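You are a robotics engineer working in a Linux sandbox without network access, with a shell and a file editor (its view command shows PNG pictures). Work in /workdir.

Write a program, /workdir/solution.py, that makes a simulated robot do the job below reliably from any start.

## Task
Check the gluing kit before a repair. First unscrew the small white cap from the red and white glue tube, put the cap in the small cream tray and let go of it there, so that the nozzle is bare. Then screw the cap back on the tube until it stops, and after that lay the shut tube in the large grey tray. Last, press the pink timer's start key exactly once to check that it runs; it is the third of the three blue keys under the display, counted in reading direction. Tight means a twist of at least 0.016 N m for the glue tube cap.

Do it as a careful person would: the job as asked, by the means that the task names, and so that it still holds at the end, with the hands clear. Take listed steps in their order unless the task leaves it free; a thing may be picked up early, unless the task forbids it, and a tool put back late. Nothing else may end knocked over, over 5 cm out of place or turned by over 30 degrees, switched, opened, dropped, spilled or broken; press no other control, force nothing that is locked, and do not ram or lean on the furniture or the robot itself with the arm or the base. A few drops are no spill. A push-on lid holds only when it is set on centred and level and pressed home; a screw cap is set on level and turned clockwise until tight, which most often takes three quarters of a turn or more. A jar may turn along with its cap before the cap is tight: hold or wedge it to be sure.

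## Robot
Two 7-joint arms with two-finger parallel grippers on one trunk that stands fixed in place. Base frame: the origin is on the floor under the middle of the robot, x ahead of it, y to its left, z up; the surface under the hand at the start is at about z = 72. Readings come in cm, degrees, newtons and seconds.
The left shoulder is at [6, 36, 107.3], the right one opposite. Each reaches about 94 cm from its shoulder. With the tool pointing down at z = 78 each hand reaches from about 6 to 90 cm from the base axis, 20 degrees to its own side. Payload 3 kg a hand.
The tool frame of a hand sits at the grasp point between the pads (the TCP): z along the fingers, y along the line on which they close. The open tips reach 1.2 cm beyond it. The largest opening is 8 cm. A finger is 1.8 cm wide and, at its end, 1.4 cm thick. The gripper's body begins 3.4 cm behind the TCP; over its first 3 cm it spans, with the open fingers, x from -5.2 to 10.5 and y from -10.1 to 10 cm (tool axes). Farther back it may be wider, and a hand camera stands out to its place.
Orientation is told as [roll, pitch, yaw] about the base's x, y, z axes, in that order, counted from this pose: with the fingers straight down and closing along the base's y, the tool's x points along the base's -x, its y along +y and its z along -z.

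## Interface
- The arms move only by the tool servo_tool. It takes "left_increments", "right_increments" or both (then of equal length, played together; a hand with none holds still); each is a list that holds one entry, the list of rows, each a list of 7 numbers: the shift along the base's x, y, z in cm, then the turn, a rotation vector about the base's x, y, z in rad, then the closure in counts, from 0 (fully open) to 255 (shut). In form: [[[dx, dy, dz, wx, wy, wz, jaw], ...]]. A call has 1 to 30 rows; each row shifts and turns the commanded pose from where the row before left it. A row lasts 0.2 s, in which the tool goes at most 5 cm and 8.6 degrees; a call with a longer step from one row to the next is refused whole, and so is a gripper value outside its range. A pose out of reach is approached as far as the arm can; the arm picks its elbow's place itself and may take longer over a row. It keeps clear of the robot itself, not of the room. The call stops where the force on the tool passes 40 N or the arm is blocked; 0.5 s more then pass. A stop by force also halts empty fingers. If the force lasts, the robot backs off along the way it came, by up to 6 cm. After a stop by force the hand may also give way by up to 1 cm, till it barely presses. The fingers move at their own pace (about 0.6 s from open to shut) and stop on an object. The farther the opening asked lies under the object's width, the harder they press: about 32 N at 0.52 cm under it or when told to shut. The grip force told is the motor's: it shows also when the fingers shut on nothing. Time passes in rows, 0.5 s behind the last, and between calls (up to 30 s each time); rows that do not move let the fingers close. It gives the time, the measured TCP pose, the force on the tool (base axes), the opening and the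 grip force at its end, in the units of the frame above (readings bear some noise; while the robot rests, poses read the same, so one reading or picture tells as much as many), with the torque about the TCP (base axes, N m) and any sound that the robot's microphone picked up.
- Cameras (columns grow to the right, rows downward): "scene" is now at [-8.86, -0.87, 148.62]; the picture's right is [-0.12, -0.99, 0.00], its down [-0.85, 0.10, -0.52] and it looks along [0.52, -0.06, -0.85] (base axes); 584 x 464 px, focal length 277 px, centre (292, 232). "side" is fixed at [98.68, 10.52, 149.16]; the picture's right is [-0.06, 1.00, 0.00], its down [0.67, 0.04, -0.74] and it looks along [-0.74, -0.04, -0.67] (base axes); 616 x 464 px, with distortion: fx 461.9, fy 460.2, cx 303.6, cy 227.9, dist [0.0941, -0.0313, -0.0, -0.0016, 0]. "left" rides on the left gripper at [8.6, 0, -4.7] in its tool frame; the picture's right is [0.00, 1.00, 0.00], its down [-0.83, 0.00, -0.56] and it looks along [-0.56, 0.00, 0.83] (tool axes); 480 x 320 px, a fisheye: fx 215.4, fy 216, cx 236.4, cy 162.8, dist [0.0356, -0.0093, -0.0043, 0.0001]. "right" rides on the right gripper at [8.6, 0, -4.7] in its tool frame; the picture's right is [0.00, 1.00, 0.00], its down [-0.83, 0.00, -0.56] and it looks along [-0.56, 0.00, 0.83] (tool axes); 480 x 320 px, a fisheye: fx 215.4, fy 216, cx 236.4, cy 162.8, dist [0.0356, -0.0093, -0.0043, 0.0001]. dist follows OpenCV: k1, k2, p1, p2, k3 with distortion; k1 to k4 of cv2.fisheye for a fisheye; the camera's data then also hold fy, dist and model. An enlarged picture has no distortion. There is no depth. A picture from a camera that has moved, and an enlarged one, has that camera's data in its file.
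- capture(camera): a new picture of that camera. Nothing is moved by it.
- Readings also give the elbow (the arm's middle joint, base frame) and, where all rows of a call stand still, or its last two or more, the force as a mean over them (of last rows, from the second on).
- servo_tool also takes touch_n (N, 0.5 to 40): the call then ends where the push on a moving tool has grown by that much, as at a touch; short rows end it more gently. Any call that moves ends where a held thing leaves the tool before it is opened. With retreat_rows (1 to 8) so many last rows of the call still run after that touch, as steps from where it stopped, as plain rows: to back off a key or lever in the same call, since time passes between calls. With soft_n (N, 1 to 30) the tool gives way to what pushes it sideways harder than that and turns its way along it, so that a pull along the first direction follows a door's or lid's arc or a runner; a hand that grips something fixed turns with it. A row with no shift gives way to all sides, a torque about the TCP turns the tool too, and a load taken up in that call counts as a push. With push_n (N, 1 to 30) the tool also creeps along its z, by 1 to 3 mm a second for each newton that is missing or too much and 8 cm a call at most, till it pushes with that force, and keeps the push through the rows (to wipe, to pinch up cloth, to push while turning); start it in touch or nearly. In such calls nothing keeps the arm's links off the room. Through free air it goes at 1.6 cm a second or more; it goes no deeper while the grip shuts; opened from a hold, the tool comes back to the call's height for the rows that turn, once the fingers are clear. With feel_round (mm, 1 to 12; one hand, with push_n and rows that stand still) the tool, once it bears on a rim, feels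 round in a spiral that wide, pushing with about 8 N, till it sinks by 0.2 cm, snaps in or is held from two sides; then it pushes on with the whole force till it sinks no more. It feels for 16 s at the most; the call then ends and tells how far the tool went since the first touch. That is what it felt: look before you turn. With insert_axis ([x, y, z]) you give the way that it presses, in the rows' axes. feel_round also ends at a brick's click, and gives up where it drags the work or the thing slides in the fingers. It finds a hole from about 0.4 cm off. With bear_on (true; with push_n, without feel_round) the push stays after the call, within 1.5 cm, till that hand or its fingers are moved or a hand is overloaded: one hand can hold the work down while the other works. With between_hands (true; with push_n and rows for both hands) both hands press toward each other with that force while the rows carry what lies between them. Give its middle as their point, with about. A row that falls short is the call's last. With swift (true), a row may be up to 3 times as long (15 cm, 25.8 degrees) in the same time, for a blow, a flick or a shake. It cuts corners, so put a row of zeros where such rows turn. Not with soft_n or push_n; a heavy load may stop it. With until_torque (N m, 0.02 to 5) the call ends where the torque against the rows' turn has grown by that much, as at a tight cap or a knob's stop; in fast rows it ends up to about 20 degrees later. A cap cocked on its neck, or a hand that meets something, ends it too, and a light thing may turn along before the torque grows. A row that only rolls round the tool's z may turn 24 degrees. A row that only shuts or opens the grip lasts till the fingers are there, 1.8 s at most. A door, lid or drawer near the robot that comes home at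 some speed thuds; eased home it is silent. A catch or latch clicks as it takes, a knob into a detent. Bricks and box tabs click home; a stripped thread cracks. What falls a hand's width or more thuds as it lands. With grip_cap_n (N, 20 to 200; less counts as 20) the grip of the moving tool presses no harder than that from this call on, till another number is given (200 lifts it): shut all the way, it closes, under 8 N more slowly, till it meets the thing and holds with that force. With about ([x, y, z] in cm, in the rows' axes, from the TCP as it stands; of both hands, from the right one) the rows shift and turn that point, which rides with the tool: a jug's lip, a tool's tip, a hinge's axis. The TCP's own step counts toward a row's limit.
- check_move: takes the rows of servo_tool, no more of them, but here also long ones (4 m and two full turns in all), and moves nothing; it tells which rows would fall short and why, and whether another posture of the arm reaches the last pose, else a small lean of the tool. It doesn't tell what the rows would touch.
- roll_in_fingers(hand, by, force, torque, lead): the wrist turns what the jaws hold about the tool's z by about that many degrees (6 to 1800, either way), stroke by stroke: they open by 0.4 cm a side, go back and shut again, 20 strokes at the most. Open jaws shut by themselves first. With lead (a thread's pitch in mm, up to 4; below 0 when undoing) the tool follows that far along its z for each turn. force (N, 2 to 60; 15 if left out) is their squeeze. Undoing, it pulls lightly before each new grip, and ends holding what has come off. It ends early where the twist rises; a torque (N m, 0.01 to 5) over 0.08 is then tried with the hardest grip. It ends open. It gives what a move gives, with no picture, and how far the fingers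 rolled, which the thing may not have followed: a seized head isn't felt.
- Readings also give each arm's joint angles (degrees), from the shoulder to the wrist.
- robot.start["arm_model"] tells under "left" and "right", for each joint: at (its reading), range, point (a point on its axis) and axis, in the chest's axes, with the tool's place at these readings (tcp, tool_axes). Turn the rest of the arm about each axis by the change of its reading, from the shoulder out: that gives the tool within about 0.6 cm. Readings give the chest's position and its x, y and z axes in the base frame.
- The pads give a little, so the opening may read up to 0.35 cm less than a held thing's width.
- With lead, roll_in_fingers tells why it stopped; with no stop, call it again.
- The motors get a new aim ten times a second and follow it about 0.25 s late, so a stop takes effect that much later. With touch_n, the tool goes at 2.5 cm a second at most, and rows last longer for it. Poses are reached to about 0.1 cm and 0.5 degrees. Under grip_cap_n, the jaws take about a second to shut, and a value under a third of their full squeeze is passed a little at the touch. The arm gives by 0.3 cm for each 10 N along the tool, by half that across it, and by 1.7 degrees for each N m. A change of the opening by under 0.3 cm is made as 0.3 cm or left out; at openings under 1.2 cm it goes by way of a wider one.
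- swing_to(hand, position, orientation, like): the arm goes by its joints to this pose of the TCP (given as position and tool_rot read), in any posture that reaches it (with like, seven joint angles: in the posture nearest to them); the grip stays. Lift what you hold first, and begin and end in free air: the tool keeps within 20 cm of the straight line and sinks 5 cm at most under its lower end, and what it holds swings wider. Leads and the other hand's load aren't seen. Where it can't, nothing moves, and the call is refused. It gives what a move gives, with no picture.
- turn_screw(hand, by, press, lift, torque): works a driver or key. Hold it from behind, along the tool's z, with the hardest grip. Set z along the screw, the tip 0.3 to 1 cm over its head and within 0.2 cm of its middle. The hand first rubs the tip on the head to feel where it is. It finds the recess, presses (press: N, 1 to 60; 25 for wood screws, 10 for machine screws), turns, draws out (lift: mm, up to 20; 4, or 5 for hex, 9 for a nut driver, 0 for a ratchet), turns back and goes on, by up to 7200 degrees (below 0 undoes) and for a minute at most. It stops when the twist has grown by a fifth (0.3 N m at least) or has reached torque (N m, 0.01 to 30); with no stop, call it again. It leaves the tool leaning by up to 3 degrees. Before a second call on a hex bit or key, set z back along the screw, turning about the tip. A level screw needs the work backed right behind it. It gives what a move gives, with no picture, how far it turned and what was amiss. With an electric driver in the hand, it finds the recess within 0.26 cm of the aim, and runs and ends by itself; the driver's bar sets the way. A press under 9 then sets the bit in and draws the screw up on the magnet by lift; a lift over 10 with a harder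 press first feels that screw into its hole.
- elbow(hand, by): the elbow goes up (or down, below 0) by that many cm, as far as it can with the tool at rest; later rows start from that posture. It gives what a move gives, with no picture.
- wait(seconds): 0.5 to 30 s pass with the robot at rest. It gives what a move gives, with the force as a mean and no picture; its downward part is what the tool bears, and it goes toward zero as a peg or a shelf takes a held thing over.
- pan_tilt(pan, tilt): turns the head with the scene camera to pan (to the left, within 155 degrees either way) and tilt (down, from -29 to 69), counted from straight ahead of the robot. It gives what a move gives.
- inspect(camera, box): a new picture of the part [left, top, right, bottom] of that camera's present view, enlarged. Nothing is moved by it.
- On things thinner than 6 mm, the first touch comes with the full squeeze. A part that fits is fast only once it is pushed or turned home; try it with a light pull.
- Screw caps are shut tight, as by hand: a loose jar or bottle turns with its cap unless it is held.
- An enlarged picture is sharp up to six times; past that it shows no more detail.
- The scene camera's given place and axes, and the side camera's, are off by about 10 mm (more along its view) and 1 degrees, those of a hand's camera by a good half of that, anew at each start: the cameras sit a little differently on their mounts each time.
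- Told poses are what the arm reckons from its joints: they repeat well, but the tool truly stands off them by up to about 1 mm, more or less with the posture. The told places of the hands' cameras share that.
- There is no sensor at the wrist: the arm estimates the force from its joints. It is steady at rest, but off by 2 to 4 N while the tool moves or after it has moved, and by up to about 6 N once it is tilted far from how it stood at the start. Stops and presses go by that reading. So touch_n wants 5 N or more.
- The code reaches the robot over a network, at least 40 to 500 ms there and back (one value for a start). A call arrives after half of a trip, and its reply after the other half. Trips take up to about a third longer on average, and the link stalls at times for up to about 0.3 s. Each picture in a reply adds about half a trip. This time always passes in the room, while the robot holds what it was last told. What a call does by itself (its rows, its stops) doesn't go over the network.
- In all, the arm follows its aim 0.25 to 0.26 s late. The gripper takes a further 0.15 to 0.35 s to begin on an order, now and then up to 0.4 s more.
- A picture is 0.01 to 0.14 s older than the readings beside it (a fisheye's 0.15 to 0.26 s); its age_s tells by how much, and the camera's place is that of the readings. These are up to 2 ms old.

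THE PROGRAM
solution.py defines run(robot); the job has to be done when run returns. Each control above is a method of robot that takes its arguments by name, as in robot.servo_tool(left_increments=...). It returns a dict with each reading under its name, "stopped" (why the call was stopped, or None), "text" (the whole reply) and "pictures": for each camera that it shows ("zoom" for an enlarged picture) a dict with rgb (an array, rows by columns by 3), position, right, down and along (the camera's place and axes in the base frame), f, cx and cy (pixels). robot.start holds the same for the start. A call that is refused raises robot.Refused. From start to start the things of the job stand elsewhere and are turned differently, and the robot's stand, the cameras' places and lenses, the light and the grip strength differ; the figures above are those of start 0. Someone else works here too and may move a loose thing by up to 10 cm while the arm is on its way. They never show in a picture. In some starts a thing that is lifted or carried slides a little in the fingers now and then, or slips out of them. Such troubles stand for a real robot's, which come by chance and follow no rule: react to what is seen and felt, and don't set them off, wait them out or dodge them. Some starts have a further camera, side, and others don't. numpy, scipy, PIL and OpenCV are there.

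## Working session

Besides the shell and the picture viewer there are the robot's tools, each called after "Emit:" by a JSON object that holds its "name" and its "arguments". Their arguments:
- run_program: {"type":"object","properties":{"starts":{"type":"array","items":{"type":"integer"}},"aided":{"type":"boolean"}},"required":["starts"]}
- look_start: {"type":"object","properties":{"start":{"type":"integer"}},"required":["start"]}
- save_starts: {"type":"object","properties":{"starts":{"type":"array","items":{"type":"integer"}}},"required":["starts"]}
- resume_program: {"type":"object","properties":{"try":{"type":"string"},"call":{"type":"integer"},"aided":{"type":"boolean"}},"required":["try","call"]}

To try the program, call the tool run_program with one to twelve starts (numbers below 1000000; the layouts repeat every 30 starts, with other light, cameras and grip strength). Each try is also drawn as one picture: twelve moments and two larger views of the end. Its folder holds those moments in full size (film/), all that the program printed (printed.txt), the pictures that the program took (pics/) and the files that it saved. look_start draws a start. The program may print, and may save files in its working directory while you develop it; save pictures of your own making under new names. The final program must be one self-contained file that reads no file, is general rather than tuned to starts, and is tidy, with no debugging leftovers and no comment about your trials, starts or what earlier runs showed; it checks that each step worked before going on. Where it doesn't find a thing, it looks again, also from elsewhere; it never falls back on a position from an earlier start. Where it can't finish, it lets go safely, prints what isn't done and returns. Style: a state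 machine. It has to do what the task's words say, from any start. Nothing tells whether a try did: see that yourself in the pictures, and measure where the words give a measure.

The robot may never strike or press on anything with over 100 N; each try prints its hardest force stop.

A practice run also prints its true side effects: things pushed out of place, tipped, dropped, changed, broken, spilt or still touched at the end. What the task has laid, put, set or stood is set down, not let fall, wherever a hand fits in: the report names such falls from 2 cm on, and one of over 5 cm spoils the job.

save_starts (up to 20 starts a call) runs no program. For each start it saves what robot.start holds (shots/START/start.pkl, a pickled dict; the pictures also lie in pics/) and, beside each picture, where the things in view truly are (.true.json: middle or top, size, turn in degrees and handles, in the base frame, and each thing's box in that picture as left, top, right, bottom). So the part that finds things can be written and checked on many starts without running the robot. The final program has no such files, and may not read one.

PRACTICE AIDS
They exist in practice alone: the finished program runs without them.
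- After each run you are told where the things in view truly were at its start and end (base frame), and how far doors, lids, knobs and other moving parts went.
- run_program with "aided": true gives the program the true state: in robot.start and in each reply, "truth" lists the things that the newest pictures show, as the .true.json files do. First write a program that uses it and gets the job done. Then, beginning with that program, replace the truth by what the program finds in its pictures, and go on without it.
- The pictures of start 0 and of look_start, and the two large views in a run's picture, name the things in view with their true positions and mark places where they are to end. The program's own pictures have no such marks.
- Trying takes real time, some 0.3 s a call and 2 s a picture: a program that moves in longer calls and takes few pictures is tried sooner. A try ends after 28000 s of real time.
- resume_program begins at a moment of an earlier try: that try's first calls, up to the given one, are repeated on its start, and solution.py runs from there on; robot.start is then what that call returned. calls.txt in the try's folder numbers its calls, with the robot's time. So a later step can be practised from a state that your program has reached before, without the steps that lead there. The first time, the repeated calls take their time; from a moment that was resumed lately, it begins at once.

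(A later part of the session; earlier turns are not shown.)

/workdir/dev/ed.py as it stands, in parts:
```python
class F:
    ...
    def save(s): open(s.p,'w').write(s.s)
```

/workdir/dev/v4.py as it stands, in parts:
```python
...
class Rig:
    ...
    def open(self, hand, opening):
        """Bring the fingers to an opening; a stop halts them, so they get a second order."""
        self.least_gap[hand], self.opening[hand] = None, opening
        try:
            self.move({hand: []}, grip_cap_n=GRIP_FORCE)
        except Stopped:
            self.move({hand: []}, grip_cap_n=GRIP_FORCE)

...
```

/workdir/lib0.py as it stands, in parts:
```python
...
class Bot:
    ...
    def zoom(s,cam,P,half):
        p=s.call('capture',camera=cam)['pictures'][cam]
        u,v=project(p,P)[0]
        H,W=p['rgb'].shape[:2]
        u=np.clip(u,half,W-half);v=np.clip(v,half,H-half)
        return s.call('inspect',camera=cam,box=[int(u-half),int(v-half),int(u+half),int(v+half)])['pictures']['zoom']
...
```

Emit:
{"name": "run_program", "arguments": {"starts": [36018,39019,42020,45021,48022,51023,54024,57025,60027]}}

```text
start 36018: the program ran to its end; ended at 233 s after 134 calls; force stops 0; side effects: none; picture: runs/052_start36018/film.png
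truly, at the start (base frame, cm): glue tube middle [48.0, 9.9, 72.8], turned -90.0 degrees; glue tube cap middle [41.8, 9.8, 73.3], turned -90.0 degrees; screw tray top [61.5, -3.1, 72.2], turned -86.0 degrees; scrap tray top [51.8, -24.3, 72.2], turned 84.0 degrees; timer start key middle [60.4, 30.0, 74.3], slid to -0.0 (shut 0.0, open 0.2); scrap tray middle [51.8, -24.3, 74.5], turned 84.0 degrees; screw tray middle [61.5, -3.1, 72.9], turned -86.0 degrees; blue notebook cover middle [80.5, -26.4, 72.5], turned to -0.0 degrees (shut 0.0, open 180.0); blue notebook middle [80.6, -26.5, 72.2], turned -72.0 degrees; timer second key middle [60.4, 32.0, 74.3], slid to -0.0 (shut 0.0, open 0.2); timer minute key middle [60.4, 34.0, 74.3], slid to -0.0 (shut 0.0, open 0.2); blue mains tester middle [71.5, -42.6, 72.7], turned -87.0 degrees; pink kitchen timer middle [63.0, 32.0, 74.3], turned -90.0 degrees; red-ringed circuit board middle [88.5, -5.1, 72.7], turned -84.0 degrees; yellow notebook cover middle [83.9, -38.2, 72.8], turned to -0.0 degrees (shut 0.0, open 180.0); yellow notebook middle [83.9, -38.3, 72.5], turned -80.0 degrees
truly, at the end (base frame, cm): glue tube middle [51.9, -24.9, 73.1], turned 173.0 degrees; glue tube cap middle [52.6, -18.8, 73.6], turned -6.0 degrees; screw tray top [61.5, -3.1, 72.2], turned -86.0 degrees; scrap tray top [51.8, -24.3, 72.2], turned 84.0 degrees; timer start key middle [60.5, 30.0, 74.3], slid to -0.0 (shut 0.0, open 0.2); timer minute key middle [60.5, 34.0, 74.3], slid to -0.0 (shut 0.0, open 0.2); timer second key middle [60.5, 32.0, 74.3], slid to -0.0 (shut 0.0, open 0.2); pink kitchen timer middle [63.1, 32.0, 74.3], turned -90.0 degrees; test lamp cord middle [78.2, 36.9, 74.7]; scrap tray middle [51.8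, -24.3, 74.5], turned 84.0 degrees; test lamp plug middle [83.4, 28.0, 76.5], turned -86.0 degrees; soldering iron plug middle [83.8, 23.0, 76.5], turned -86.0 degrees; test lamp holder middle [82.0, 55.0, 75.1], turned -90.0 degrees; power strip middle [84.1, 19.2, 73.6], turned -86.0 degrees; blue mains tester middle [71.5, -42.6, 72.7], turned -87.0 degrees
truly, parts that move: timer start key slides from 0 (shut) to 2 (open) mm: -0 at the start, -0 to 1.5 on the way, -0 at the end; blue notebook cover turns from 0 (shut) to 180 (open) degrees: -0 at the start, -0 to -0 on the way, -0 at the end; timer second key slides from 0 (shut) to 2 (open) mm: -0 at the start, -0 to -0 on the way, -0 at the end; timer minute key slides from 0 (shut) to 2 (open) mm: -0 at the start, -0 to -0 on the way, -0 at the end; yellow notebook cover turns from 0 (shut) to 180 (open) degrees: -0 at the start, -0 to -0 on the way, -0 at the end; power strip switch turns from 0 (shut) to 24 (open) degrees: -0 at the start, -0 to -0 on the way, -0 at the end
0 s: SURVEY
10 s: FETCH_TUBE
27 s: UNSCREW
  the cap is off and the nozzle is bare
77 s: STOW_CAP
  the cap rests in the cream tray
100 s: FETCH_CAP
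107 s: SEAT_CAP
131 s: TIGHTEN
  the cap is at its stop after 531 degrees
194 s: LAY_TUBE
215 s: PRESS_START
  the start key clicked
The job is done.

start 39019: the program ran to its end; ended at 222 s after 128 calls; force stops 0; side effects: none; picture: runs/052_start39019/film.png
truly, at the start (base frame, cm): glue tube middle [48.0, 9.9, 72.8], turned -90.0 degrees; glue tube cap middle [41.8, 9.8, 73.3], turned -90.0 degrees; screw tray top [66.1, 9.7, 72.2], turned -134.0 degrees; scrap tray top [51.0, -23.1, 72.2], turned -86.0 degrees; timer start key middle [60.4, 30.0, 74.3], slid to -0.0 (shut 0.0, open 0.2); timer second key middle [60.4, 32.0, 74.3], slid to -0.0 (shut 0.0, open 0.2); timer minute key middle [60.4, 34.0, 74.3], slid to -0.0 (shut 0.0, open 0.2); pink kitchen timer middle [63.0, 32.0, 74.3], turned -90.0 degrees; scrap tray middle [51.0, -23.1, 74.5], turned -86.0 degrees; test lamp cord middle [78.2, 36.9, 74.7]; test lamp plug middle [83.4, 28.0, 76.5], turned -86.0 degrees; soldering iron plug middle [83.8, 23.0, 76.5], turned -86.0 degrees; screw tray middle [66.1, 9.7, 72.9], turned -134.0 degrees; power strip middle [84.1, 19.2, 73.6], turned -86.0 degrees; blue notebook cover middle [80.5, -26.4, 72.5], turned to -0.0 degrees (shut 0.0, open 180.0); blue notebook middle [80.6, -26.5, 72.2], turned -72.0 degrees
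truly, at the end (base frame, cm): glue tube middle [50.9, -24.1, 73.1], turned -178.0 degrees; glue tube cap middle [50.7, -18.0, 73.6], turned 3.0 degrees; screw tray top [66.1, 9.7, 72.2], turned -134.0 degrees; scrap tray top [51.0, -23.1, 72.2], turned -86.0 degrees; timer start key middle [60.4, 30.0, 74.3], slid to -0.0 (shut 0.0, open 0.2); timer minute key middle [60.4, 34.0, 74.3], slid to -0.0 (shut 0.0, open 0.2); timer second key middle [60.4, 32.0, 74.3], slid to -0.0 (shut 0.0, open 0.2); pink kitchen timer middle [63.0, 32.0, 74.3], turned -90.0 degrees; test lamp cord middle [78.2, 36.9, 74.7]; scrap tray middle [51.0, -23.1, 74.5], turned -86.0 degrees; test lamp plug middle [83.4, 28.0, 76.5], turned -86.0 degrees; soldering iron plug middle [83.8, 23.0, 76.5], turned -86.0 degrees; test lamp holder middle [82.0, 55.0, 75.1], turned -90.0 degrees; screw tray middle [66.1, 9.7, 72.9], turned -134.0 degrees; power strip middle [84.1, 19.2, 73.6], turned -86.0 degrees; blue mains tester middle [71.5, -42.6, 72.7], turned -87.0 degrees
truly, parts that move: timer start key slides from 0 (shut) to 2 (open) mm: -0 at the start, -0 to 1.5 on the way, -0 at the end; timer second key slides from 0 (shut) to 2 (open) mm: -0 at the start, -0 to -0 on the way, -0 at the end; timer minute key slides from 0 (shut) to 2 (open) mm: -0 at the start, -0 to -0 on the way, -0 at the end; blue notebook cover turns from 0 (shut) to 180 (open) degrees: -0 at the start, -0 to -0 on the way, -0 at the end; power strip switch turns from 0 (shut) to 24 (open) degrees: -0 at the start, -0 to -0 on the way, -0 at the end; yellow notebook cover turns from 0 (shut) to 180 (open) degrees: -0 at the start, -0 to -0 on the way, -0 at the end
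0 s: SURVEY
8 s: FETCH_TUBE
25 s: UNSCREW
  the cap is off and the nozzle is bare
73 s: STOW_CAP
  the cap rests in the cream tray
90 s: FETCH_CAP
98 s: SEAT_CAP
121 s: TIGHTEN
  the cap is at its stop after 531 degrees
184 s: LAY_TUBE
205 s: PRESS_START
  the start key clicked
The job is done.

start 42020: the program ran to its end; ended at 227 s after 133 calls; force stops 0; side effects: none; picture: runs/052_start42020/film.png
truly, at the start (base frame, cm): glue tube middle [48.0, 4.9, 72.8], turned -90.0 degrees; glue tube cap middle [41.8, 4.8, 73.3], turned -90.0 degrees; screw tray top [66.7, 4.1, 72.2], turned -79.0 degrees; scrap tray top [49.6, -29.6, 72.2], turned -78.0 degrees; timer start key middle [60.4, 25.0, 74.3], slid to -0.0 (shut 0.0, open 0.2); timer second key middle [60.4, 27.0, 74.3], slid to -0.0 (shut 0.0, open 0.2); timer minute key middle [60.4, 29.0, 74.3], slid to -0.0 (shut 0.0, open 0.2); pink kitchen timer middle [63.0, 27.0, 74.3], turned -90.0 degrees; scrap tray middle [49.6, -29.6, 74.5], turned -78.0 degrees; screw tray middle [66.7, 4.1, 72.9], turned -79.0 degrees; test lamp cord middle [78.2, 31.9, 74.7]; blue notebook cover middle [80.5, -31.4, 72.5], turned to -0.0 degrees (shut 0.0, open 180.0); blue notebook middle [80.6, -31.5, 72.2], turned -72.0 degrees; test lamp plug middle [83.4, 23.0, 76.5], turned -86.0 degrees; blue mains tester middle [71.5, -47.6, 72.7], turned -87.0 degrees; soldering iron plug middle [83.8, 18.0, 76.5], turned -86.0 degrees
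truly, at the end (base frame, cm): glue tube middle [49.3, -30.3, 73.1], turned -168.0 degrees; glue tube cap middle [47.9, -24.3, 73.6], turned 12.0 degrees; screw tray top [66.7, 4.1, 72.2], turned -79.0 degrees; scrap tray top [49.6, -29.6, 72.2], turned -78.0 degrees; timer start key middle [60.4, 25.0, 74.3], slid to -0.0 (shut 0.0, open 0.2); timer minute key middle [60.4, 29.0, 74.3], slid to -0.0 (shut 0.0, open 0.2); timer second key middle [60.4, 27.0, 74.3], slid to -0.0 (shut 0.0, open 0.2); pink kitchen timer middle [63.0, 27.0, 74.3], turned -90.0 degrees; scrap tray middle [49.6, -29.6, 74.5], turned -78.0 degrees; test lamp cord middle [78.2, 31.9, 74.7]; test lamp holder middle [82.0, 50.0, 75.1], turned -90.0 degrees; test lamp plug middle [83.4, 23.0, 76.5], turned -86.0 degrees; soldering iron plug middle [83.8, 18.0, 76.5], turned -86.0 degrees; power strip middle [84.1, 14.2, 73.6], turned -86.0 degrees; blue mains tester middle [71.5, -47.6, 72.7], turned -87.0 degrees
truly, parts that move: timer start key slides from 0 (shut) to 2 (open) mm: -0 at the start, -0 to 1.5 on the way, -0 at the end; timer second key slides from 0 (shut) to 2 (open) mm: -0 at the start, -0 to -0 on the way, -0 at the end; timer minute key slides from 0 (shut) to 2 (open) mm: -0 at the start, -0 to -0 on the way, -0 at the end; blue notebook cover turns from 0 (shut) to 180 (open) degrees: -0 at the start, -0 to -0 on the way, -0 at the end; power strip switch turns from 0 (shut) to 24 (open) degrees: -0 at the start, -0 to -0 on the way, -0 at the end; yellow notebook cover turns from 0 (shut) to 180 (open) degrees: -0 at the start, -0 to -0 on the way, -0 at the end
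0 s: SURVEY
10 s: FETCH_TUBE
26 s: UNSCREW
  the cap is off and the nozzle is bare
73 s: STOW_CAP
  the cap rests in the cream tray
95 s: FETCH_CAP
102 s: SEAT_CAP
124 s: TIGHTEN
  the cap is at its stop after 531 degrees
187 s: LAY_TUBE
208 s: PRESS_START
  the start key clicked
The job is done.

start 45021: the program ran to its end; ended at 240 s after 135 calls; force stops 0; side effects: none; picture: runs/052_start45021/film.png
truly, at the start (base frame, cm): glue tube middle [48.0, 9.9, 72.8], turned -90.0 degrees; glue tube cap middle [41.8, 9.8, 73.3], turned -90.0 degrees; screw tray top [63.1, 7.3, 72.2], turned -98.0 degrees; scrap tray top [53.1, -14.4, 72.2], turned 4.0 degrees; timer start key middle [60.4, 30.0, 74.3], slid to -0.0 (shut 0.0, open 0.2); scrap tray middle [53.1, -14.4, 74.5], turned 4.0 degrees; timer second key middle [60.4, 32.0, 74.3], slid to -0.0 (shut 0.0, open 0.2); timer minute key middle [60.4, 34.0, 74.3], slid to -0.0 (shut 0.0, open 0.2); screw tray middle [63.1, 7.3, 72.9], turned -98.0 degrees; pink kitchen timer middle [63.0, 32.0, 74.3], turned -90.0 degrees; blue mains tester middle [71.5, -42.6, 72.7], turned -87.0 degrees; blue notebook cover middle [80.5, -26.4, 72.5], turned to -0.0 degrees (shut 0.0, open 180.0); blue notebook middle [80.6, -26.5, 72.2], turned -72.0 degrees
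truly, at the end (base frame, cm): glue tube middle [52.5, -14.9, 73.1], turned 93.0 degrees; glue tube cap middle [58.6, -14.6, 73.6], turned -87.0 degrees; screw tray top [63.1, 7.3, 72.2], turned -98.0 degrees; scrap tray top [53.1, -14.4, 72.2], turned 4.0 degrees; timer start key middle [60.5, 30.0, 74.3], slid to -0.0 (shut 0.0, open 0.2); timer minute key middle [60.5, 34.0, 74.3], slid to -0.0 (shut 0.0, open 0.2); timer second key middle [60.5, 32.0, 74.3], slid to -0.0 (shut 0.0, open 0.2); pink kitchen timer middle [63.1, 32.0, 74.3], turned -90.0 degrees; test lamp cord middle [78.2, 36.9, 74.7]; test lamp plug middle [83.4, 28.0, 76.5], turned -86.0 degrees; scrap tray middle [53.1, -14.4, 74.5], turned 4.0 degrees; soldering iron plug middle [83.8, 23.0, 76.5], turned -86.0 degrees; test lamp holder middle [82.0, 55.0, 75.1], turned -90.0 degrees; power strip middle [84.1, 19.2, 73.6], turned -86.0 degrees; screw tray middle [63.1, 7.3, 72.9], turned -98.0 degrees; blue mains tester middle [71.5, -42.6, 72.7], turned -87.0 degrees
truly, parts that move: timer start key slides from 0 (shut) to 2 (open) mm: -0 at the start, -0 to 1.5 on the way, -0 at the end; timer second key slides from 0 (shut) to 2 (open) mm: -0 at the start, -0 to -0 on the way, -0 at the end; timer minute key slides from 0 (shut) to 2 (open) mm: -0 at the start, -0 to -0 on the way, -0 at the end; blue notebook cover turns from 0 (shut) to 180 (open) degrees: -0 at the start, -0 to -0 on the way, -0 at the end; power strip switch turns from 0 (shut) to 24 (open) degrees: -0 at the start, -0 to -0 on the way, -0 at the end
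0 s: SURVEY
8 s: FETCH_TUBE
26 s: UNSCREW
  the cap is off and the nozzle is bare
76 s: STOW_CAP
  the cap rests in the cream tray
98 s: FETCH_CAP
106 s: SEAT_CAP
134 s: TIGHTEN
  the cap is at its stop after 533 degrees
199 s: LAY_TUBE
221 s: PRESS_START
  the start key clicked
The job is done.

start 48022: the program ran to its end; ended at 226 s after 133 calls; force stops 0; side effects: none; picture: runs/052_start48022/film.png
truly, at the start (base frame, cm): glue tube middle [48.0, 9.9, 72.8], turned -90.0 degrees; glue tube cap middle [41.8, 9.8, 73.3], turned -90.0 degrees; screw tray top [63.7, 3.4, 72.2], turned -36.0 degrees; scrap tray top [52.1, -22.9, 72.2], turned 72.0 degrees; timer start key middle [60.4, 30.0, 74.3], slid to -0.0 (shut 0.0, open 0.2); timer second key middle [60.4, 32.0, 74.3], slid to -0.0 (shut 0.0, open 0.2); timer minute key middle [60.4, 34.0, 74.3], slid to -0.0 (shut 0.0, open 0.2); scrap tray middle [52.1, -22.9, 74.5], turned 72.0 degrees; pink kitchen timer middle [63.0, 32.0, 74.3], turned -90.0 degrees; screw tray middle [63.7, 3.4, 72.9], turned -36.0 degrees; blue notebook cover middle [80.5, -26.4, 72.5], turned to -0.0 degrees (shut 0.0, open 180.0); blue notebook middle [80.6, -26.5, 72.2], turned -72.0 degrees; red-ringed circuit board middle [88.5, -5.1, 72.7], turned -84.0 degrees; blue mains tester middle [71.5, -42.6, 72.7], turned -87.0 degrees; power strip switch middle [84.6, 11.8, 75.4], turned to -0.0 degrees (shut 0.0, open 24.0); test lamp cord middle [78.2, 36.9, 74.7]
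truly, at the end (base frame, cm): glue tube middle [52.2, -23.3, 73.1], turned 161.0 degrees; glue tube cap middle [54.2, -17.6, 73.6], turned -19.0 degrees; screw tray top [63.7, 3.4, 72.2], turned -36.0 degrees; scrap tray top [52.1, -22.9, 72.2], turned 72.0 degrees; timer start key middle [60.5, 30.0, 74.3], slid to -0.0 (shut 0.0, open 0.2); timer minute key middle [60.5, 34.0, 74.3], slid to -0.0 (shut 0.0, open 0.2); timer second key middle [60.5, 32.0, 74.3], slid to -0.0 (shut 0.0, open 0.2); pink kitchen timer middle [63.0, 32.0, 74.3], turned -90.0 degrees; test lamp cord middle [78.2, 36.9, 74.7]; scrap tray middle [52.1, -22.9, 74.5], turned 72.0 degrees; test lamp plug middle [83.4, 28.0, 76.5], turned -86.0 degrees; soldering iron plug middle [83.8, 23.0, 76.5], turned -86.0 degrees; test lamp holder middle [82.0, 55.0, 75.1], turned -90.0 degrees; power strip middle [84.1, 19.2, 73.6], turned -86.0 degrees; blue mains tester middle [71.5, -42.6, 72.7], turned -87.0 degrees
truly, parts that move: timer start key slides from 0 (shut) to 2 (open) mm: -0 at the start, -0 to 1.5 on the way, -0 at the end; timer second key slides from 0 (shut) to 2 (open) mm: -0 at the start, -0 to -0 on the way, -0 at the end; timer minute key slides from 0 (shut) to 2 (open) mm: -0 at the start, -0 to -0 on the way, -0 at the end; blue notebook cover turns from 0 (shut) to 180 (open) degrees: -0 at the start, -0 to -0 on the way, -0 at the end; power strip switch turns from 0 (shut) to 24 (open) degrees: -0 at the start, -0 to -0 on the way, -0 at the end; yellow notebook cover turns from 0 (shut) to 180 (open) degrees: -0 at the start, -0 to -0 on the way, -0 at the end
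0 s: SURVEY
8 s: FETCH_TUBE
24 s: UNSCREW
  the cap is off and the nozzle is bare
72 s: STOW_CAP
  the cap rests in the cream tray
94 s: FETCH_CAP
102 s: SEAT_CAP
126 s: TIGHTEN
  the cap is at its stop after 531 degrees
189 s: LAY_TUBE
208 s: PRESS_START
  the start key clicked
The job is done.

start 51023: the program ran to its end; ended at 267 s after 170 calls; force stops 0; side effects: none; picture: runs/052_start51023/film.png
truly, at the start (base frame, cm): glue tube middle [48.0, -0.1, 72.8], turned -90.0 degrees; glue tube cap middle [41.8, -0.2, 73.3], turned -90.0 degrees; screw tray top [67.9, 9.5, 72.3], turned -139.0 degrees; scrap tray top [53.2, -37.2, 72.4], turned 161.0 degrees; timer start key middle [60.4, 20.0, 74.3], slid to -0.0 (shut 0.0, open 0.2); scrap tray middle [53.2, -37.2, 74.7], turned 161.0 degrees; timer second key middle [60.4, 22.0, 74.3], slid to -0.0 (shut 0.0, open 0.2); timer minute key middle [60.4, 24.0, 74.3], slid to -0.0 (shut 0.0, open 0.2); pink kitchen timer middle [63.0, 22.0, 74.3], turned -90.0 degrees; screw tray middle [67.9, 9.5, 72.9], turned -139.0 degrees; blue notebook cover middle [80.5, -36.4, 72.5], turned to -0.0 degrees (shut 0.0, open 180.0); blue notebook middle [80.6, -36.5, 72.2], turned -72.0 degrees; blue mains tester middle [71.5, -52.6, 72.7], turned -87.0 degrees; test lamp cord middle [78.2, 26.9, 74.7]; test lamp plug middle [83.4, 18.0, 76.5], turned -86.0 degrees; soldering iron plug middle [83.8, 13.0, 76.5], turned -86.0 degrees
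truly, at the end (base frame, cm): glue tube middle [52.9, -37.5, 73.3], turned 72.0 degrees; glue tube cap middle [58.7, -39.4, 73.9], turned -115.0 degrees; screw tray top [67.9, 9.5, 72.3], turned -139.0 degrees; scrap tray top [53.2, -37.2, 72.4], turned 161.0 degrees; timer start key middle [60.5, 20.0, 74.3], slid to -0.0 (shut 0.0, open 0.2); timer minute key middle [60.5, 24.0, 74.3], slid to -0.0 (shut 0.0, open 0.2); timer second key middle [60.5, 22.0, 74.3], slid to -0.0 (shut 0.0, open 0.2); pink kitchen timer middle [63.0, 22.0, 74.3], turned -90.0 degrees; scrap tray middle [53.2, -37.2, 74.7], turned 161.0 degrees; test lamp cord middle [78.2, 26.9, 74.7]; test lamp holder middle [82.0, 45.0, 75.1], turned -90.0 degrees; test lamp plug middle [83.4, 18.0, 76.5], turned -86.0 degrees; screw tray middle [67.9, 9.5, 72.9], turned -139.0 degrees; soldering iron plug middle [83.8, 13.0, 76.5], turned -86.0 degrees
truly, parts that move: timer start key slides from 0 (shut) to 2 (open) mm: -0 at the start, -0 to 1.5 on the way, -0 at the end; timer second key slides from 0 (shut) to 2 (open) mm: -0 at the start, -0 to -0 on the way, -0 at the end; timer minute key slides from 0 (shut) to 2 (open) mm: -0 at the start, -0 to -0 on the way, -0 at the end; blue notebook cover turns from 0 (shut) to 180 (open) degrees: -0 at the start, -0 to -0 on the way, -0 at the end; power strip switch turns from 0 (shut) to 24 (open) degrees: -0 at the start, -0 to -0 on the way, -0 at the end; yellow notebook cover turns from 0 (shut) to 180 (open) degrees: -0 at the start, -0 to -0 on the way, -0 at the end
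0 s: SURVEY
8 s: FETCH_TUBE
22 s: UNSCREW
  the cap is off and the nozzle is bare
67 s: STOW_CAP
  the cap rests in the cream tray
88 s: FETCH_CAP
94 s: SEAT_CAP
  the left hand lost what it held
100 s: FETCH_CAP
122 s: SEAT_CAP
154 s: TIGHTEN
  the cap is at its stop after 532 degrees
229 s: LAY_TUBE
249 s: PRESS_START
  the start key clicked
The job is done.

start 54024: the program ran to its end; ended at 222 s after 133 calls; force stops 0; side effects: none; picture: runs/052_start54024/film.png
truly, at the start (base frame, cm): glue tube middle [53.0, 4.9, 72.8], turned -90.0 degrees; glue tube cap middle [46.8, 4.8, 73.3], turned -90.0 degrees; screw tray top [67.3, 13.4, 72.2], turned -69.0 degrees; scrap tray top [57.2, -35.0, 72.2], turned -90.0 degrees; timer start key middle [65.4, 25.0, 74.3], slid to -0.0 (shut 0.0, open 0.2); timer minute key middle [65.4, 29.0, 74.3], slid to -0.0 (shut 0.0, open 0.2); timer second key middle [65.4, 27.0, 74.3], slid to -0.0 (shut 0.0, open 0.2); pink kitchen timer middle [68.0, 27.0, 74.3], turned -90.0 degrees; test lamp cord middle [83.2, 31.9, 74.7]; screw tray middle [67.3, 13.4, 72.9], turned -69.0 degrees; scrap tray middle [57.2, -35.0, 74.5], turned -90.0 degrees; test lamp plug middle [88.4, 23.0, 76.5], turned -86.0 degrees; soldering iron plug middle [88.8, 18.0, 76.5], turned -86.0 degrees; blue notebook cover middle [85.5, -31.4, 72.5], turned to -0.0 degrees (shut 0.0, open 180.0); blue notebook middle [85.6, -31.5, 72.2], turned -72.0 degrees; test lamp holder middle [87.0, 50.0, 75.1], turned -90.0 degrees
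truly, at the end (base frame, cm): glue tube middle [56.8, -35.6, 73.1], turned 178.0 degrees; glue tube cap middle [56.9, -29.5, 73.6], turned -1.0 degrees; screw tray top [67.3, 13.4, 72.2], turned -69.0 degrees; scrap tray top [57.2, -35.0, 72.2], turned -90.0 degrees; timer start key middle [65.5, 25.0, 74.3], slid to -0.0 (shut 0.0, open 0.2); timer minute key middle [65.5, 29.0, 74.3], slid to -0.0 (shut 0.0, open 0.2); timer second key middle [65.5, 27.0, 74.3], slid to -0.0 (shut 0.0, open 0.2); pink kitchen timer middle [68.1, 27.0, 74.3], turned -90.0 degrees; test lamp cord middle [83.2, 31.9, 74.7]; scrap tray middle [57.2, -35.0, 74.5], turned -90.0 degrees; test lamp holder middle [87.0, 50.0, 75.1], turned -90.0 degrees; screw tray middle [67.3, 13.4, 72.9], turned -69.0 degrees; test lamp plug middle [88.4, 23.0, 76.5], turned -86.0 degrees; soldering iron plug middle [88.8, 18.0, 76.5], turned -86.0 degrees; power strip middle [89.1, 14.2, 73.6], turned -86.0 degrees
truly, parts that move: timer start key slides from 0 (shut) to 2 (open) mm: -0 at the start, -0 to 1.5 on the way, -0 at the end; timer minute key slides from 0 (shut) to 2 (open) mm: -0 at the start, -0 to -0 on the way, -0 at the end; timer second key slides from 0 (shut) to 2 (open) mm: -0 at the start, -0 to -0 on the way, -0 at the end; blue notebook cover turns from 0 (shut) to 180 (open) degrees: -0 at the start, -0 to -0 on the way, -0 at the end; power strip switch turns from 0 (shut) to 24 (open) degrees: -0 at the start, -0 to -0 on the way, -0 at the end; yellow notebook cover turns from 0 (shut) to 180 (open) degrees: -0 at the start, -0 to -0 on the way, -0 at the end
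0 s: SURVEY
8 s: FETCH_TUBE
25 s: UNSCREW
  the cap is off and the nozzle is bare
72 s: STOW_CAP
  the cap rests in the cream tray
93 s: FETCH_CAP
100 s: SEAT_CAP
120 s: TIGHTEN
  the cap is at its stop after 531 degrees
183 s: LAY_TUBE
203 s: PRESS_START
  the start key clicked
The job is done.

start 57025: the program ran to its end; ended at 280 s after 175 calls; force stops 0; side effects: none; picture: runs/052_start57025/film.png
truly, at the start (base frame, cm): glue tube middle [53.0, 14.9, 72.8], turned -90.0 degrees; glue tube cap middle [46.8, 14.8, 73.3], turned -90.0 degrees; screw tray top [64.4, 1.3, 72.2], turned 94.0 degrees; scrap tray top [57.2, -25.0, 72.2], turned -90.0 degrees; timer start key middle [65.4, 35.0, 74.3], slid to -0.0 (shut 0.0, open 0.2); timer second key middle [65.4, 37.0, 74.3], slid to -0.0 (shut 0.0, open 0.2); scrap tray middle [57.2, -25.0, 74.5], turned -90.0 degrees; timer minute key middle [65.4, 39.0, 74.3], slid to -0.0 (shut 0.0, open 0.2); pink kitchen timer middle [68.0, 37.0, 74.3], turned -90.0 degrees; screw tray middle [64.4, 1.3, 72.9], turned 94.0 degrees; blue mains tester middle [76.5, -37.6, 72.7], turned -87.0 degrees; test lamp cord middle [83.2, 41.9, 74.7]
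truly, at the end (base frame, cm): glue tube middle [56.7, -25.8, 73.1], turned -180.0 degrees; glue tube cap middle [56.7, -19.7, 73.6], turned 0.0 degrees; screw tray top [64.4, 1.3, 72.2], turned 94.0 degrees; scrap tray top [57.2, -25.0, 72.2], turned -90.0 degrees; timer start key middle [65.4, 35.0, 74.3], slid to -0.0 (shut 0.0, open 0.2); timer minute key middle [65.4, 39.0, 74.3], slid to -0.0 (shut 0.0, open 0.2); timer second key middle [65.4, 37.0, 74.3], slid to -0.0 (shut 0.0, open 0.2); pink kitchen timer middle [68.0, 37.0, 74.3], turned -90.0 degrees; test lamp cord middle [83.2, 41.9, 74.7]; scrap tray middle [57.2, -25.0, 74.5], turned -90.0 degrees; test lamp plug middle [88.4, 33.0, 76.5], turned -86.0 degrees; soldering iron plug middle [88.8, 28.0, 76.5], turned -86.0 degrees; power strip middle [89.1, 24.2, 73.6], turned -86.0 degrees; test lamp holder middle [87.0, 60.0, 75.1], turned -90.0 degrees; power strip switch middle [89.6, 16.8, 75.4], turned to -0.0 degrees (shut 0.0, open 24.0)
truly, parts that move: timer start key slides from 0 (shut) to 2 (open) mm: -0 at the start, -0 to 1.5 on the way, -0 at the end; timer second key slides from 0 (shut) to 2 (open) mm: -0 at the start, -0 to -0 on the way, -0 at the end; timer minute key slides from 0 (shut) to 2 (open) mm: -0 at the start, -0 to -0 on the way, -0 at the end; power strip switch turns from 0 (shut) to 24 (open) degrees: -0 at the start, -0 to -0 on the way, -0 at the end; blue notebook cover turns from 0 (shut) to 180 (open) degrees: -0 at the start, -0 to -0 on the way, -0 at the end; yellow notebook cover turns from 0 (shut) to 180 (open) degrees: -0 at the start, -0 to -0 on the way, -0 at the end
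0 s: SURVEY
8 s: FETCH_TUBE
26 s: UNSCREW
  the cap is off and the nozzle is bare
75 s: STOW_CAP
  the cap rests in the cream tray
101 s: FETCH_CAP
  the left hand lost what it held
111 s: FETCH_CAP
153 s: SEAT_CAP
179 s: TIGHTEN
  the cap is at its stop after 532 degrees
242 s: LAY_TUBE
262 s: PRESS_START
  the start key clicked
The job is done.

start 60027: the program ran to its end; ended at 269 s after 131 calls; force stops 0; side effects: none; picture: runs/052_start60027/film.png
truly, at the start (base frame, cm): glue tube middle [48.0, 14.9, 72.8], turned -90.0 degrees; glue tube cap middle [41.8, 14.8, 73.3], turned -90.0 degrees; screw tray top [67.1, 15.0, 72.2], turned 84.0 degrees; scrap tray top [50.4, -26.9, 72.4], turned -105.0 degrees; timer start key middle [60.4, 35.0, 74.3], slid to -0.0 (shut 0.0, open 0.2); timer second key middle [60.4, 37.0, 74.3], slid to -0.0 (shut 0.0, open 0.2); timer minute key middle [60.4, 39.0, 74.3], slid to -0.0 (shut 0.0, open 0.2); scrap tray middle [50.4, -26.9, 74.6], turned -105.0 degrees; pink kitchen timer middle [63.0, 37.0, 74.3], turned -90.0 degrees; blue mains tester middle [71.5, -37.6, 72.7], turned -87.0 degrees; blue notebook cover middle [80.5, -21.4, 72.5], turned to -0.0 degrees (shut 0.0, open 180.0); screw tray middle [67.1, 15.0, 72.9], turned 84.0 degrees; blue notebook middle [80.6, -21.5, 72.2], turned -72.0 degrees
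truly, at the end (base frame, cm): glue tube middle [50.7, -27.3, 73.2], turned 164.0 degrees; glue tube cap middle [52.3, -21.4, 73.7], turned -16.0 degrees; screw tray top [67.1, 15.0, 72.2], turned 84.0 degrees; scrap tray top [50.4, -26.9, 72.4], turned -105.0 degrees; timer start key middle [60.5, 35.0, 74.3], slid to -0.0 (shut 0.0, open 0.2); timer minute key middle [60.5, 39.0, 74.3], slid to -0.0 (shut 0.0, open 0.2); timer second key middle [60.5, 37.0, 74.3], slid to -0.0 (shut 0.0, open 0.2); pink kitchen timer middle [63.0, 37.0, 74.3], turned -90.0 degrees; scrap tray middle [50.4, -26.9, 74.6], turned -105.0 degrees; test lamp cord middle [78.2, 41.9, 74.7]; test lamp plug middle [83.4, 33.0, 76.5], turned -86.0 degrees; soldering iron plug middle [83.8, 28.0, 76.5], turned -86.0 degrees; screw tray middle [67.1, 15.0, 72.9], turned 84.0 degrees; power strip middle [84.1, 24.2, 73.6], turned -86.0 degrees; test lamp holder middle [82.0, 60.0, 75.1], turned -90.0 degrees; blue mains tester middle [71.5, -37.6, 72.7], turned -87.0 degrees
truly, parts that move: timer start key slides from 0 (shut) to 2 (open) mm: -0 at the start, -0 to 1.5 on the way, -0 at the end; timer second key slides from 0 (shut) to 2 (open) mm: -0 at the start, -0 to -0 on the way, -0 at the end; timer minute key slides from 0 (shut) to 2 (open) mm: -0 at the start, -0 to -0 on the way, -0 at the end; blue notebook cover turns from 0 (shut) to 180 (open) degrees: -0 at the start, -0 to -0 on the way, -0 at the end; power strip switch turns from 0 (shut) to 24 (open) degrees: -0 at the start, -0 to -0 on the way, -0 at the end; yellow notebook cover turns from 0 (shut) to 180 (open) degrees: -0 at the start, -0 to -0 on the way, -0 at the end
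0 s: SURVEY
10 s: FETCH_TUBE
32 s: UNSCREW
  the cap is off and the nozzle is bare
88 s: STOW_CAP
  the cap rests in the cream tray
116 s: FETCH_CAP
126 s: SEAT_CAP
154 s: TIGHTEN
  the cap is at its stop after 532 degrees
225 s: LAY_TUBE
249 s: PRESS_START
  the start key clicked
The job is done.
```

```bash
cd /workdir && cmp solution.py dev/v4.py && echo same && python3 -m py_compile solution.py && wc -l solution.py && ls -d runs/05* && grep -nE "open\(|truth|pickle|imwrite|np\.save|np\.load" solution.py | head
```

```text
same
1895 solution.py
runs/050_start1320
runs/050_start1442
runs/050_start1565
runs/050_start1727
runs/050_start1828
runs/050_start1949
runs/051_start12004
runs/051_start15006
runs/051_start18007
runs/051_start21008
runs/051_start24010
runs/051_start27012
runs/051_start30013
runs/051_start33015
runs/051_start9001
runs/052_start36018
runs/052_start39019
runs/052_start42020
runs/052_start45021
runs/052_start48022
runs/052_start51023
runs/052_start54024
runs/052_start57025
runs/052_start60027
750:    def open(self, hand, opening):
762:            self.open(hand, 0)
764:            self.open(hand, wide)
1016:            rig.open(LEFT, 2.4)
1190:        rig.open(hand, opening)
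1225:            rig.open(RIGHT, 5)
1316:        rig.open(RIGHT, 4.6)
1366:            rig.open(LEFT, 2.4)
1371:        self.rig.open(LEFT, 2.3)
1495:            rig.open(LEFT, 2.6)
```

```bash
cd /workdir && python3 - <<'E'
import glob, os
from PIL import Image, ImageDraw
runs = sorted(glob.glob('runs/051_*')+glob.glob('runs/052_*'))
W,H=320,240
m=Image.new('RGB',(W*6,H*3))
for i,r in enumerate(runs):
    z=sorted(glob.glob(r+'/pics/*zoom.png'))
    im=Image.open(z[-3]).convert('RGB'); im.thumbnail((W,H))
    ImageDraw.Draw(im).text((4,4),os.path.basename(r),fill=(255,255,0))
    m.paste(im,((i%6)*W,(i//6)*H))
m.save('dev/end_montage_051_052.png')
E
for r in runs/049_* runs/050_* runs/051_* runs/052_*; do echo "$r: $(tail -n 1 $r/printed.txt)"; done; ls runs/052_start60027
```

```text
runs/049_start296: The job is done.
runs/049_start303: The job is done.
runs/049_start309: The job is done.
runs/049_start311: The job is done.
runs/049_start314: The job is done.
runs/049_start316: The job is done.
runs/050_start1320: The job is done.
runs/050_start1442: The job is done.
runs/050_start1565: The job is done.
runs/050_start1727: The job is done.
runs/050_start1828: The job is done.
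runs/050_start1949: The job is done.
runs/051_start12004: The job is done.
runs/051_start15006: The job is done.
runs/051_start18007: The job is done.
runs/051_start21008: The job is done.
runs/051_start24010: The job is done.
runs/051_start27012: The job is done.
runs/051_start30013: The job is done.
runs/051_start33015: The job is done.
runs/051_start9001: The job is done.
runs/052_start36018: The job is done.
runs/052_start39019: The job is done.
runs/052_start42020: The job is done.
runs/052_start45021: The job is done.
runs/052_start48022: The job is done.
runs/052_start51023: The job is done.
runs/052_start54024: The job is done.
runs/052_start57025: The job is done.
runs/052_start60027: The job is done.
calls.txt
film
film.png
pics
printed.txt
solution.py
```

View /workdir/dev/end_montage_051_052.png

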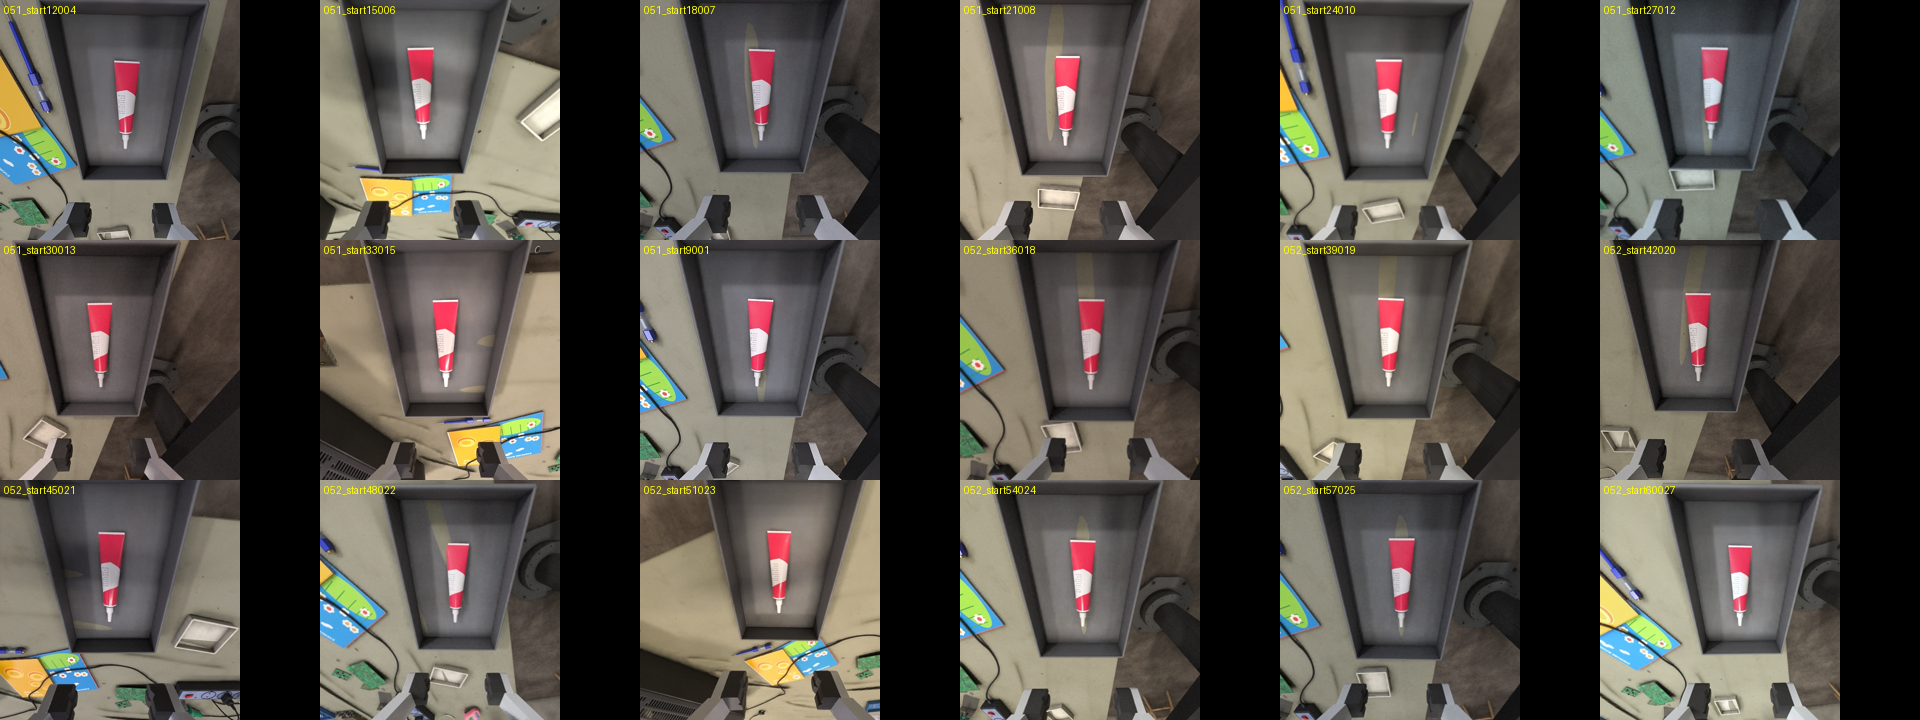

